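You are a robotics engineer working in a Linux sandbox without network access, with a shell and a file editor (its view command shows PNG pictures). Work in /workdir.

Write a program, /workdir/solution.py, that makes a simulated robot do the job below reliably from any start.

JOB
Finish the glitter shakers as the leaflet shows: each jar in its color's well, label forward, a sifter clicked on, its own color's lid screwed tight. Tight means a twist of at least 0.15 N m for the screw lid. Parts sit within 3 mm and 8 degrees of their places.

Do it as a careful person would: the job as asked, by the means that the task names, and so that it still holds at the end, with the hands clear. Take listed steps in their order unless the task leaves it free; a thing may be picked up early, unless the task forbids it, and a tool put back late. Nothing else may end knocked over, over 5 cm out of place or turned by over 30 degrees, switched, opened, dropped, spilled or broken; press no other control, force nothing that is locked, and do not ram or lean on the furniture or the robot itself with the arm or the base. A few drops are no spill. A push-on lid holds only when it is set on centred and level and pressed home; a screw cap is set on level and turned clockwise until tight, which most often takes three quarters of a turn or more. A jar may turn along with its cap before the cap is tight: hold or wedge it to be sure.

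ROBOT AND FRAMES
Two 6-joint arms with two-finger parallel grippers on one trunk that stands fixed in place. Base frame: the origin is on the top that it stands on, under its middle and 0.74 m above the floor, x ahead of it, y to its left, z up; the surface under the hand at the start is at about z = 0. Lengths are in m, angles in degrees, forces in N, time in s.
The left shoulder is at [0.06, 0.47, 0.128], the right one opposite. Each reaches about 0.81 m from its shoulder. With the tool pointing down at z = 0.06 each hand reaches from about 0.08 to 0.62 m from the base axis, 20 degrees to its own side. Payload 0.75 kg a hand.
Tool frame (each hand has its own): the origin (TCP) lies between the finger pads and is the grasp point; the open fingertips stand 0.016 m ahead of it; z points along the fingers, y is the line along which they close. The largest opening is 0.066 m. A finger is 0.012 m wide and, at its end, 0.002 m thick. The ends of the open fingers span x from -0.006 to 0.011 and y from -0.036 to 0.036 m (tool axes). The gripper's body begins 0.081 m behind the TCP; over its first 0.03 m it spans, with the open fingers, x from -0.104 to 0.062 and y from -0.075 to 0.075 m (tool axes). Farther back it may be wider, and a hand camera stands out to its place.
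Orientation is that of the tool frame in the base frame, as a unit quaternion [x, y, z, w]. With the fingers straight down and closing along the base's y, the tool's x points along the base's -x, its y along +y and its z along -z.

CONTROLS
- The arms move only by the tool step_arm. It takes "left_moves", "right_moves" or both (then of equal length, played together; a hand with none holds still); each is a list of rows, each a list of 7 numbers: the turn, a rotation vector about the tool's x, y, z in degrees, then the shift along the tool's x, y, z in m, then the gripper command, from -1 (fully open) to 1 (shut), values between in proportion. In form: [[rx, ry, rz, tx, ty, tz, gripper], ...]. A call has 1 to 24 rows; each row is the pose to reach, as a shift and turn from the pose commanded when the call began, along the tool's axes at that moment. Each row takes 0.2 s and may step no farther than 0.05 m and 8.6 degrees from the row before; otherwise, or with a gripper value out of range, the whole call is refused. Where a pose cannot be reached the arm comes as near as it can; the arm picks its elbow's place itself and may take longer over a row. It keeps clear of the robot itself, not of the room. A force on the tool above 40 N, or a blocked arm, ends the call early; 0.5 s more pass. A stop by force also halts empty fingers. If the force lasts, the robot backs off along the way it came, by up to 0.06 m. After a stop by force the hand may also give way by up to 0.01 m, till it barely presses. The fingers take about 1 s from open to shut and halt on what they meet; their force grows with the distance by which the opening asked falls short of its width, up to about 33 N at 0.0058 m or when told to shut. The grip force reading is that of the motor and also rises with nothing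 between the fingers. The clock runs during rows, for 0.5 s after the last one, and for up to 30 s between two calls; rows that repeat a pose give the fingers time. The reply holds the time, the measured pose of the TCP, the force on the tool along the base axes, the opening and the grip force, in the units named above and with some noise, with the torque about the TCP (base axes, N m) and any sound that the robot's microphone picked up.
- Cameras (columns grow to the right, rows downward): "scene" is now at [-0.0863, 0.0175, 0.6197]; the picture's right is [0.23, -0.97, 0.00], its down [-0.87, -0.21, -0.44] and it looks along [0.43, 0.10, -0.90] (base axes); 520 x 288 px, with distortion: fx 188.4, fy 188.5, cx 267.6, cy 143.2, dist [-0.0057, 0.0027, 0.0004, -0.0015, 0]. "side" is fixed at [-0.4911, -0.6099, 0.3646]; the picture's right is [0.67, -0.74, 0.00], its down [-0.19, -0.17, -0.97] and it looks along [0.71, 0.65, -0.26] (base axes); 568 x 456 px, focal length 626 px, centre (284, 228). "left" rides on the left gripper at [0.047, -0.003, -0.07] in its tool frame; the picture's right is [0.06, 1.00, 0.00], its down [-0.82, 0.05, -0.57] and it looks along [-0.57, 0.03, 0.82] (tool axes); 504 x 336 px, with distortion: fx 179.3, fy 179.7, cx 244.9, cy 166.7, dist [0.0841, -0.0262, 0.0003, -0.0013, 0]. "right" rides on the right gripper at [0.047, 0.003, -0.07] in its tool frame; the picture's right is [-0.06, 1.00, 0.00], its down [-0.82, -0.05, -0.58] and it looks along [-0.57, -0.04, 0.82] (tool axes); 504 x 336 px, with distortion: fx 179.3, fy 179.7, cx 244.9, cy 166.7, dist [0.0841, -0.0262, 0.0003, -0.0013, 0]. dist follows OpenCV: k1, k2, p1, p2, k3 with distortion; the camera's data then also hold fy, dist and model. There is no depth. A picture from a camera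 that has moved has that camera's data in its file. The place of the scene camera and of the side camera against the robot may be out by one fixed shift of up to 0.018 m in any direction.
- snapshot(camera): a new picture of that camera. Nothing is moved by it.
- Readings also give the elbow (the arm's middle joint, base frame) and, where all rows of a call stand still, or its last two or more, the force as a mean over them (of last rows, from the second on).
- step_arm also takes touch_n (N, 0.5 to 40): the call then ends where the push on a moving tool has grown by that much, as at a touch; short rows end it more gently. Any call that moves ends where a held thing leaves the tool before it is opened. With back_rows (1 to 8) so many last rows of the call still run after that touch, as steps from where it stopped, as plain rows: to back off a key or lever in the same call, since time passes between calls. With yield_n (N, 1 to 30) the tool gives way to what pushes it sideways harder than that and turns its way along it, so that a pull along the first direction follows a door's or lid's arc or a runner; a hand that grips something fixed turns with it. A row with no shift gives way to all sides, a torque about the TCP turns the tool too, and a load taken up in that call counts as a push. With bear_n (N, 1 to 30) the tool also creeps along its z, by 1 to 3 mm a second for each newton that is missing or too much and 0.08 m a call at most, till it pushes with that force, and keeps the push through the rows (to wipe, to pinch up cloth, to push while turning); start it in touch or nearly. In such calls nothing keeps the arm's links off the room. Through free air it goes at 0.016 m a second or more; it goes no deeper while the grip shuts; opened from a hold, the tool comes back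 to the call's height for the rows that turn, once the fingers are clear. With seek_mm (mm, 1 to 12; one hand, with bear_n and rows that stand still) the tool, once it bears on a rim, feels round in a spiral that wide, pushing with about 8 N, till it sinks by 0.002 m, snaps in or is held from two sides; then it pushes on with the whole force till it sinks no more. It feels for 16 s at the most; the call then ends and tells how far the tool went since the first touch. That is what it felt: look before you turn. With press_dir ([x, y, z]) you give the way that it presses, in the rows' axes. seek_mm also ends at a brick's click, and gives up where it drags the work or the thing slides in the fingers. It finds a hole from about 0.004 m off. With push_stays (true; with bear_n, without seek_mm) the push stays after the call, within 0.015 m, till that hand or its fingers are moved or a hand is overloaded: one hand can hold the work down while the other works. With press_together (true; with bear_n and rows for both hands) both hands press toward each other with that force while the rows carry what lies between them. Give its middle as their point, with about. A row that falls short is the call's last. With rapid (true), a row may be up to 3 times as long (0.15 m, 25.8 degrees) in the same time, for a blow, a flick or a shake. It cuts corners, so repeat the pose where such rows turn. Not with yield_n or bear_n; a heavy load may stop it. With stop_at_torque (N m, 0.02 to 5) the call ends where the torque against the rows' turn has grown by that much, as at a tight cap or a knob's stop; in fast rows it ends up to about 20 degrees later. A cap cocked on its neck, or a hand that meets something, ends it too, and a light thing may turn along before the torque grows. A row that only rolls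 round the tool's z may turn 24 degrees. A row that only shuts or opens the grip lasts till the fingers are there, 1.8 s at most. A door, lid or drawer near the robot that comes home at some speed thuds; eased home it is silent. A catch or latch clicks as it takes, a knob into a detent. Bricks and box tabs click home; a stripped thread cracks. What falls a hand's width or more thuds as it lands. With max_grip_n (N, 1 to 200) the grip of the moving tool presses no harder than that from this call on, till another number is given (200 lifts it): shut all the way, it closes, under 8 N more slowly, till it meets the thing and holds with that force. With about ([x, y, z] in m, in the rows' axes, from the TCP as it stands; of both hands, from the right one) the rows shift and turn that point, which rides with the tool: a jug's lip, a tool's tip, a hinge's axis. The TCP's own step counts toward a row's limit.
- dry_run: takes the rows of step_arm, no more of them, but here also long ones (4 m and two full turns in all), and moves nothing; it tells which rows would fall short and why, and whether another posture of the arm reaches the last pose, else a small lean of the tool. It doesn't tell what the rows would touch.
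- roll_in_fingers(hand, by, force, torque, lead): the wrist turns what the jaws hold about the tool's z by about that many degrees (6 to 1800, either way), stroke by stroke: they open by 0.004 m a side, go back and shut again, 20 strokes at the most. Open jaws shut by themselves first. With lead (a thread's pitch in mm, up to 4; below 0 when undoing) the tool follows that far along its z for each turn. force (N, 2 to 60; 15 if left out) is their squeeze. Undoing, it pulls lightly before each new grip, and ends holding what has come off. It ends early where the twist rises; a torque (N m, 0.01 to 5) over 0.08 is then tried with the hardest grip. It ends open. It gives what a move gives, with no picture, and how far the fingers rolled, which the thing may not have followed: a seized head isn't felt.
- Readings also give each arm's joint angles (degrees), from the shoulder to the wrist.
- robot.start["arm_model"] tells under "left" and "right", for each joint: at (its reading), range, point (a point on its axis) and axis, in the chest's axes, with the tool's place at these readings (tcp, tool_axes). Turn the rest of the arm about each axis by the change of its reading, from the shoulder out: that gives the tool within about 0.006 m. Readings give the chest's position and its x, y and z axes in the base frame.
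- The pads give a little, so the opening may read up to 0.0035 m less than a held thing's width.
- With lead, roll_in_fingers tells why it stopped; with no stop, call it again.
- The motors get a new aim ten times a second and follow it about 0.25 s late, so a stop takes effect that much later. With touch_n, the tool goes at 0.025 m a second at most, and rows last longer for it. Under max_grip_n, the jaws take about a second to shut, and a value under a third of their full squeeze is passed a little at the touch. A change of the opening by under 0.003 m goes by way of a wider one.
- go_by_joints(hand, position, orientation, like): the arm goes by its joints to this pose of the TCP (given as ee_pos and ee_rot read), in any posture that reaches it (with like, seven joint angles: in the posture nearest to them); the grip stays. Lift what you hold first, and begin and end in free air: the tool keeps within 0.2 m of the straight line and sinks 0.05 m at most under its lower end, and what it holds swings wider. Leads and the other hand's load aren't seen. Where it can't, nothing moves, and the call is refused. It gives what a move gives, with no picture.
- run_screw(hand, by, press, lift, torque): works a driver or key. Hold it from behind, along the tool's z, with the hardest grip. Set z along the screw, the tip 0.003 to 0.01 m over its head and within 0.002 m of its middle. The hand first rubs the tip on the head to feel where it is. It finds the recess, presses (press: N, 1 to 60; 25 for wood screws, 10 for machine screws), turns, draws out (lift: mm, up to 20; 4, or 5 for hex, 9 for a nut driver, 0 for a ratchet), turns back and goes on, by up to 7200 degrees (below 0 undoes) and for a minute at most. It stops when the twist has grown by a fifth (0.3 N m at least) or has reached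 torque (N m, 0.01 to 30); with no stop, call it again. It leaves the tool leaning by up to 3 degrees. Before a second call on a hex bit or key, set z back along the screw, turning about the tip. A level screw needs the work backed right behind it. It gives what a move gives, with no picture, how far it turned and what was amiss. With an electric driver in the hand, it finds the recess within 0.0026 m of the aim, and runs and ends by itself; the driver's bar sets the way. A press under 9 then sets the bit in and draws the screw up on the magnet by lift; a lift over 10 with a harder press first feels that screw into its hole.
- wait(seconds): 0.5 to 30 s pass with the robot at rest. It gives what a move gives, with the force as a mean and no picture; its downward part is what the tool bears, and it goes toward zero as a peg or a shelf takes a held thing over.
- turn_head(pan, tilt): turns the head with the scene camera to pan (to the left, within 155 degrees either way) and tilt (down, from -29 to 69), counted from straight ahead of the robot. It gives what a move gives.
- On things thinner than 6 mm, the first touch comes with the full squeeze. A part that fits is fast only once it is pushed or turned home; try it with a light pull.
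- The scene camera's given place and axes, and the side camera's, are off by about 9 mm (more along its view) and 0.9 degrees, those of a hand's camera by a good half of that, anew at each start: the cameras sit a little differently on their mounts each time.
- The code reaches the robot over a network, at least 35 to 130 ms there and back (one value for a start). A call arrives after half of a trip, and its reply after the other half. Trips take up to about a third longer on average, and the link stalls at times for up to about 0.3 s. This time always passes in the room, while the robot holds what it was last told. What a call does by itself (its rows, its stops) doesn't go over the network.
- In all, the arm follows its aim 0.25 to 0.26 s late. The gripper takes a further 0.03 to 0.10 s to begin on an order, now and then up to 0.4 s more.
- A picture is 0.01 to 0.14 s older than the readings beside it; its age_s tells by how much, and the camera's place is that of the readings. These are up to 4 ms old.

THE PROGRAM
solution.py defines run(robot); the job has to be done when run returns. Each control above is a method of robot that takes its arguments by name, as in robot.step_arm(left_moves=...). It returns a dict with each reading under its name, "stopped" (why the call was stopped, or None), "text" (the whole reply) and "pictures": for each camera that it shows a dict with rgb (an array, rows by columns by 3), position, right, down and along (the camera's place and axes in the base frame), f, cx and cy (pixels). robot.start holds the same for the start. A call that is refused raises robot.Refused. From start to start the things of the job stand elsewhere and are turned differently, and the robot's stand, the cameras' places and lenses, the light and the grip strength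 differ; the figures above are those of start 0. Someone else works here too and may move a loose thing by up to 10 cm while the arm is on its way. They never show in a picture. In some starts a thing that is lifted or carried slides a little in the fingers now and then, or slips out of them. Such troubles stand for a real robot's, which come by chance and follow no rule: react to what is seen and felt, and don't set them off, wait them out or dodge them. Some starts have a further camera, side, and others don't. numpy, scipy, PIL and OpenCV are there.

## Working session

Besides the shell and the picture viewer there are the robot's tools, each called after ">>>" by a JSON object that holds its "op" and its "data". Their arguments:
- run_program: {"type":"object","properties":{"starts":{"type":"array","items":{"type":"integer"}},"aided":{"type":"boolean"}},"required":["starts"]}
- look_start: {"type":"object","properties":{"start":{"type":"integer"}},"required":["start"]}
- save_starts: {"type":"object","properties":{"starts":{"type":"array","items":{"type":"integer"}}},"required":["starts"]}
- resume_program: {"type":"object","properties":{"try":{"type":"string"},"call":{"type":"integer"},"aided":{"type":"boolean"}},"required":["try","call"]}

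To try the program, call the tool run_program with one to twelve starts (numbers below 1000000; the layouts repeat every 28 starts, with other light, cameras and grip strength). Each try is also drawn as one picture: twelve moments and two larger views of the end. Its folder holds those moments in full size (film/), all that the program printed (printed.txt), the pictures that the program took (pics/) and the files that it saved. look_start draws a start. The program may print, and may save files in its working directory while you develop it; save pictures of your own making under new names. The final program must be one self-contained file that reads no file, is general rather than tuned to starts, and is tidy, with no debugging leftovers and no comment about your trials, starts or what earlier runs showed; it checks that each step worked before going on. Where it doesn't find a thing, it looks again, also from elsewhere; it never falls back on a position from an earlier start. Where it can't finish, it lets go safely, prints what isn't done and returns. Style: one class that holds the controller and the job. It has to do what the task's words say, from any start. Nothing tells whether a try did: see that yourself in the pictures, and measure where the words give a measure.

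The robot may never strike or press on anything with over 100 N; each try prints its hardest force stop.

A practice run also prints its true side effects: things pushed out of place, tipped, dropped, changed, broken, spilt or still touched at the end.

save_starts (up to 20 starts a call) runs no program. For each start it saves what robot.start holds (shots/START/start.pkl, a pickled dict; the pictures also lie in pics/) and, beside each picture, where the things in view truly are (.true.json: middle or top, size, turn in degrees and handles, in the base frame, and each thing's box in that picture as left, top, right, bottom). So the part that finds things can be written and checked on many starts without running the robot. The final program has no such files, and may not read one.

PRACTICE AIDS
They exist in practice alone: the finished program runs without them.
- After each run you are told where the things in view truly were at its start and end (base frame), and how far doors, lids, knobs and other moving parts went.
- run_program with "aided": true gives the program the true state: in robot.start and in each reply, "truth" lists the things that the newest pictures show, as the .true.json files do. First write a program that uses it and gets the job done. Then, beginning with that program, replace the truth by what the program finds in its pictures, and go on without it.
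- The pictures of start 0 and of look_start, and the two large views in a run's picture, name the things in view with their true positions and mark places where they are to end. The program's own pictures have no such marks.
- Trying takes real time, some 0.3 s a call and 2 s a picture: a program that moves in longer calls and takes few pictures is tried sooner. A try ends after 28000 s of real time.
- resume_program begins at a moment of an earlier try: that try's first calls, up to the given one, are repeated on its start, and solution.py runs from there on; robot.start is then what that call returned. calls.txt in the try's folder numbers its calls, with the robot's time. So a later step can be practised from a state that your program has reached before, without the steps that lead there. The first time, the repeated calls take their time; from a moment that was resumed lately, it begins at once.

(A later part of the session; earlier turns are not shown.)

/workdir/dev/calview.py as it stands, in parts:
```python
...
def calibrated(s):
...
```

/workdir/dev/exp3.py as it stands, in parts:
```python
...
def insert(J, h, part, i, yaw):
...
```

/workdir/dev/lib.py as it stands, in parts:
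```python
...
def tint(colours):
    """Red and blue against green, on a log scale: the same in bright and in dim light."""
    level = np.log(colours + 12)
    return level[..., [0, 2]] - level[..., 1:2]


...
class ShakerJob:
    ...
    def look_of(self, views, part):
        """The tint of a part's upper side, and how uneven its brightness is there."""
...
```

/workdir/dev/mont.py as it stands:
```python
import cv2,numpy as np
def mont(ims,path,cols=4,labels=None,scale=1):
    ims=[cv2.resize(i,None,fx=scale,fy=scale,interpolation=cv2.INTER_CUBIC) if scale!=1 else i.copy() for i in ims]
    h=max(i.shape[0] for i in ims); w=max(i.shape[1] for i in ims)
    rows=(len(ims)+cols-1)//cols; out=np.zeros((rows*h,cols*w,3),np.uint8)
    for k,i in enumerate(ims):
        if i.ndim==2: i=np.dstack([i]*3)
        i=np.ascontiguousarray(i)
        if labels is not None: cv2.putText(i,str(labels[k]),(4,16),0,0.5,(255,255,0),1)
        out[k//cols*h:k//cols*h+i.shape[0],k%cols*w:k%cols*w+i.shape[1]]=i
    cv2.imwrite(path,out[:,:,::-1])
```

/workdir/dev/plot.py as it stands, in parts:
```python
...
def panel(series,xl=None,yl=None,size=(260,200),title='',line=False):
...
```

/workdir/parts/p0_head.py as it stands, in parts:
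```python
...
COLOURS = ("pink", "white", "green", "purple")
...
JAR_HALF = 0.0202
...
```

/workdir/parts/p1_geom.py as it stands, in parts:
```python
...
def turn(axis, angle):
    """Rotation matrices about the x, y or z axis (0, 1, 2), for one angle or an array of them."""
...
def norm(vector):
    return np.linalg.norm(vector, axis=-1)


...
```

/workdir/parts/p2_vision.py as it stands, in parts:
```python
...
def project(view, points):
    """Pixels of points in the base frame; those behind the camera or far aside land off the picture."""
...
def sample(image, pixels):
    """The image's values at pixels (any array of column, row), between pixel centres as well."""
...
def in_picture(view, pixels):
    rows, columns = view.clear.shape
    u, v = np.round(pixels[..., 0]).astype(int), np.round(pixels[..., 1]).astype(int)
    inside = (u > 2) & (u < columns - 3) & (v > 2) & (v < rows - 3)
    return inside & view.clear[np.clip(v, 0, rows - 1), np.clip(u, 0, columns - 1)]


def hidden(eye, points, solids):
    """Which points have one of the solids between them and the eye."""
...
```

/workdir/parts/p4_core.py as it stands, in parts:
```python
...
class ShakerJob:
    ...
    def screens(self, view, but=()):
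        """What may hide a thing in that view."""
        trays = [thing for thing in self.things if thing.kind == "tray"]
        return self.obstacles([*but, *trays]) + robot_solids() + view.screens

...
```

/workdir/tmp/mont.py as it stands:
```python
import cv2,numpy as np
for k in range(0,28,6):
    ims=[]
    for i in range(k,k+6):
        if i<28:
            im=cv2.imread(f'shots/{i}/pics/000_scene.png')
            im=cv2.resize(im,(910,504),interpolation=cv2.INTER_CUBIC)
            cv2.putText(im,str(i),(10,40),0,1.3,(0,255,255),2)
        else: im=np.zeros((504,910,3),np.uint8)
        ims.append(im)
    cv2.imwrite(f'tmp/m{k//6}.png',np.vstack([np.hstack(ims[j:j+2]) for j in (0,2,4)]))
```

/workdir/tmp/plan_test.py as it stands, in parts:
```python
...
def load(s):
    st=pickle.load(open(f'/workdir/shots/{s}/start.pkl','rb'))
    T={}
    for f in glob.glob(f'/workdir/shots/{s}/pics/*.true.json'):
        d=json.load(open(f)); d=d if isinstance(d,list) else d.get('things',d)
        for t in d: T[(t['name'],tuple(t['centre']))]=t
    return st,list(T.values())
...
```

View /workdir/tmp/a.png

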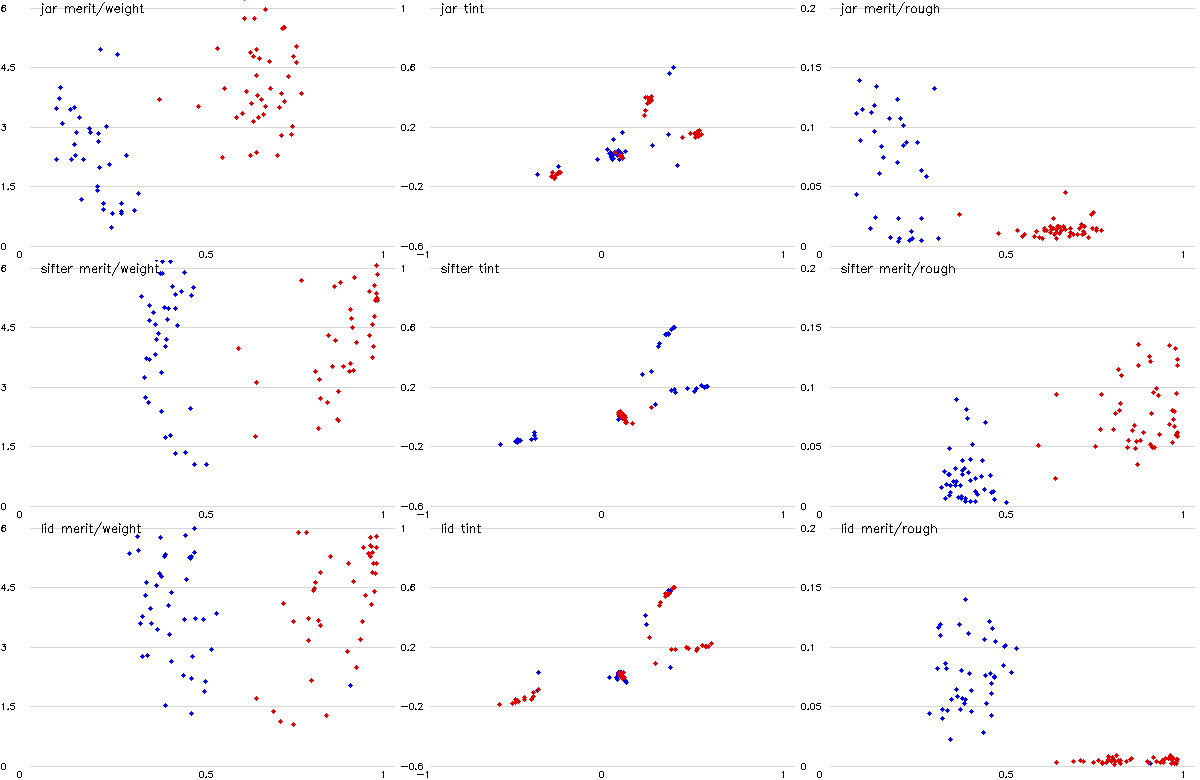

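```bash
cd /workdir
cat > tmp/lab.py <<'E'
exec(open('/workdir/dev/calview.py').read())
out=[]
for s in map(int,sys.argv[1:]):
    J,V,T=calibrated(s)
    for t in [t for t in J.things if t.kind=='jar']:
        col=COLOURS[norm(J.look_of(V,t)[0]-np.array([[.5,.17],[.1,.02],[-.3,-.13],[.28,.4]])).argmin()]
        for f in range(4):
            A=turn(2,t.yaw+f*np.pi/2); x,z=np.meshgrid(np.arange(-.02,.0201,.001),np.arange(.072,-.0001,-.001))
            P=t.place+np.stack([x,0*x-JAR_HALF,z],-1)@A.T; c=P[27,20]
            for v in V:
                d=norm(v.place-c); cos=-(v.place-c)@A[:,1]/d; px=project(v,P)
                ok=in_picture(v,px)&~hidden(v.place,P,J.screens(v,[t]))
                if cos>.2 and ok[8:45,5:36].mean()>.9: out.append(dict(s=s,col=col,f=f,cos=cos,size=d/v.focal[0],im=sample(v.smooth,px),ok=ok,cast=v.cast,name=v.name,jar=id(t)))
    for f in range(2):
        A=turn(2,J.caddy.yaw+f*np.pi); x,z=np.meshgrid(np.arange(-.15,.1501,.001),np.arange(.038,-.0001,-.001)); P=J.caddy.place+np.stack([x,0*x-.042,z],-1)@A.T; c=P[19,150]
        for v in V:
            d=norm(v.place-c); cos=-(v.place-c)@A[:,1]/d; px=project(v,P); ok=in_picture(v,px)&~hidden(v.place,P,J.screens(v,[J.caddy]))
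            if cos>.15 and ok.mean()>.3: out.append(dict(s=s,col='caddy',f=f,cos=cos,size=d/v.focal[0],im=sample(v.smooth,px),ok=ok,cast=v.cast,name=v.name))
pickle.dump(out,open(f'tmp/lab{sys.argv[1]}.pkl','wb'))
E
python3 tmp/lab.py 28 30 31 32 33 35 & python3 tmp/lab.py 37 39 44 48 52 55; wait; cat > tmp/lab2.py <<'E'
import sys,pickle,numpy as np,cv2; sys.path.insert(0,'dev')
from mont import mont
O=pickle.load(open('tmp/lab28.pkl','rb'))+pickle.load(open('tmp/lab37.pkl','rb')); ims=[]
N=lambda o:np.clip(o['im']*215/np.percentile(o['im'],98)*(.4+.6*o['ok'][...,None]),0,255).astype(np.uint8)
q=lambda o:o['size']/np.sqrt(o['cos'])
for col in('white','pink','green','purple'):
    for f in(0,1):
        L=sorted([o for o in O if o['col']==col and (o['f']>0)==f],key=q); L=[L[k] for k in np.linspace(0,len(L)*.7,24).astype(int)]
        ims+=[N(o) for o in L]
        if col=='white': print([round(q(o)*1000,1) for o in L])
mont(ims,'tmp/a.png',24,scale=1.3)
ims=[N(max([o for o in O if o['col']=='caddy' and o['f']==0 and o['s']==s],key=lambda o:o['ok'].mean()/q(o))) for s in sorted({o['s'] for o in O})]
mont(ims,'tmp/b.png',4); a=cv2.imread('tmp/a.png'); b=cv2.imread('tmp/b.png'); b=cv2.resize(b,(a.shape[1],b.shape[0])); cv2.imwrite('tmp/a.png',np.vstack([a,b]))
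E
python3 tmp/lab2.py
```

```text
[np.float64(2.1), np.float64(2.2), np.float64(2.2), np.float64(2.3), np.float64(2.5), np.float64(2.5), np.float64(2.5), np.float64(2.6), np.float64(2.6), np.float64(2.7), np.float64(2.8), np.float64(2.9), np.float64(3.1), np.float64(3.1), np.float64(3.3), np.float64(3.4), np.float64(3.4), np.float64(3.6), np.float64(3.7), np.float64(3.7), np.float64(3.8), np.float64(3.9), np.float64(4.0), np.float64(4.4)]
[np.float64(2.2), np.float64(2.3), np.float64(2.3), np.float64(2.4), np.float64(2.4), np.float64(2.4), np.float64(2.5), np.float64(2.5), np.float64(2.6), np.float64(2.6), np.float64(2.7), np.float64(2.7), np.float64(2.8), np.float64(2.9), np.float64(3.1), np.float64(3.2), np.float64(3.3), np.float64(3.4), np.float64(3.6), np.float64(3.7), np.float64(3.8), np.float64(3.9), np.float64(4.3), np.float64(4.4)]
```

View /workdir/tmp/a.png

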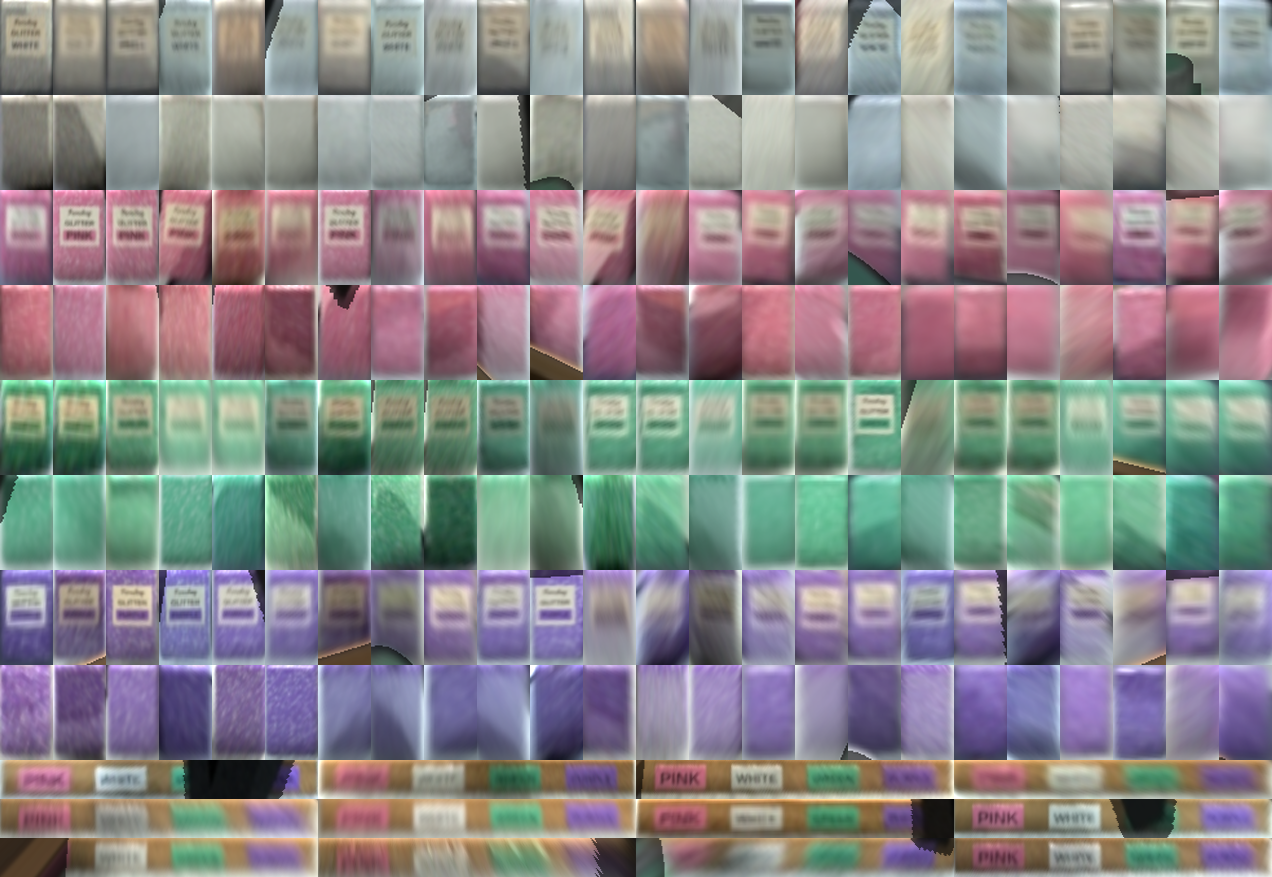

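```bash
cd /workdir && cat > tmp/lab3.py <<'E'
import sys,pickle; sys.path.insert(0,'dev')
exec(open('/workdir/dev/lib.py').read())
from mont import mont; from plot import *
O=pickle.load(open('tmp/lab28.pkl','rb'))+pickle.load(open('tmp/lab37.pkl','rb')); ims=[]
q=lambda o:o['size']/np.sqrt(o['cos'])*1000
JT=dict(pink=[.5,.17],white=[.1,.02],green=[-.3,-.13],purple=[.28,.4])
def feat(o):
    im=o['im']; lab=im[15:30,9:32]; ref=im[48:62,9:32][o['ok'][48:62,9:32]]
    if len(ref)<100: return None
    d=np.median(tint(lab),(0,1))-np.median(tint(ref),0)
    way=dict(pink=[-.8,-.6],white=[.5,-.85],green=[1,0],purple=[-.2,-1])[o['col']]
    lv=np.log(im.mean(-1)+12)[14:42]; text=(lv[:,6:10].mean()+lv[:,31:35].mean())/2-lv[:,13:28].mean()
    lv=np.log(im.mean(-1)+12)[48:62]; text0=(lv[:,6:10].mean()+lv[:,31:35].mean())/2-lv[:,13:28].mean()
    return q(o),d@way,text-text0,*d
for a,b,xl,yl in((0,1,(1.5,6),(-.2,.8)),(1,2,(-.1,.3),(-.2,.3))):
  for col in COLOURS:
    F=[(o['f']==0,*f) for o in O if o['col']==col and (f:=feat(o))]; F=np.array(F,float); F=F[(F[:,1]<4)|(a==0)]; t=F[:,0]>0; F=F[:,1:]
    ims.append(panel([(F[~t,a],F[~t,b],'b'),(F[t,a],F[t,b],'r')],xl if col=='white' or a==0 else(-.2,.8),yl if col!='white' or a else(-.1,.25),(330,250),col))
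mont(ims,'tmp/a.png',4)
for s in sorted({o['s'] for o in O}):
    print(s,[(o['f'],round(q(o),1),np.round([np.median(tint(o['im'][10:28,k*72+24:k*72+60]),(0,1))@[1,-1] for k in range(4)],1).tolist()) for f in(0,1) for o in sorted([o for o in O if o['col']=='caddy' and o['s']==s and o['f']==f and o['ok'].mean()>.7],key=q)[:1]])
E
python3 tmp/lab3.py | sed 's/np.float64//g'
```

```text
28 [(0, (4.0), [0.2, -0.1, -0.2, -0.2]), (1, (3.1), [0.4, 0.4, 0.4, 0.4])]
30 [(0, (2.5), [0.4, 0.1, -0.3, -0.3]), (1, (2.5), [0.6, 0.1, 0.6, 0.5])]
31 [(0, (2.6), [0.4, 0.1, -0.3, -0.2])]
32 [(0, (3.5), [0.3, 0.1, -0.2, -0.2]), (1, (2.6), [0.5, 0.6, 0.6, 0.5])]
33 [(0, (2.5), [0.3, 0.0, -0.2, -0.3]), (1, (5.9), [0.3, 0.4, 0.3, 0.4])]
35 [(0, (2.7), [0.4, 0.1, -0.3, -0.2]), (1, (4.3), [0.5, 0.5, 0.5, 0.5])]
37 [(0, (2.4), [0.4, 0.1, -0.3, -0.2]), (1, (2.5), [0.6, 0.6, 0.6, 0.6])]
39 [(0, (2.7), [0.2, -0.1, -0.1, -0.3])]
44 [(0, (2.7), [0.6, 0.1, -0.2, -0.2]), (1, (5.5), [0.4, 0.4, 0.4, 0.4])]
48 [(0, (4.0), [0.4, 0.1, -0.0, 0.0]), (1, (2.5), [0.5, 0.5, 0.6, 0.6])]
52 [(0, (3.5), [0.2, -0.0, -0.3, -0.3])]
55 [(0, (2.9), [0.3, -0.0, -0.4, -0.3])]
```

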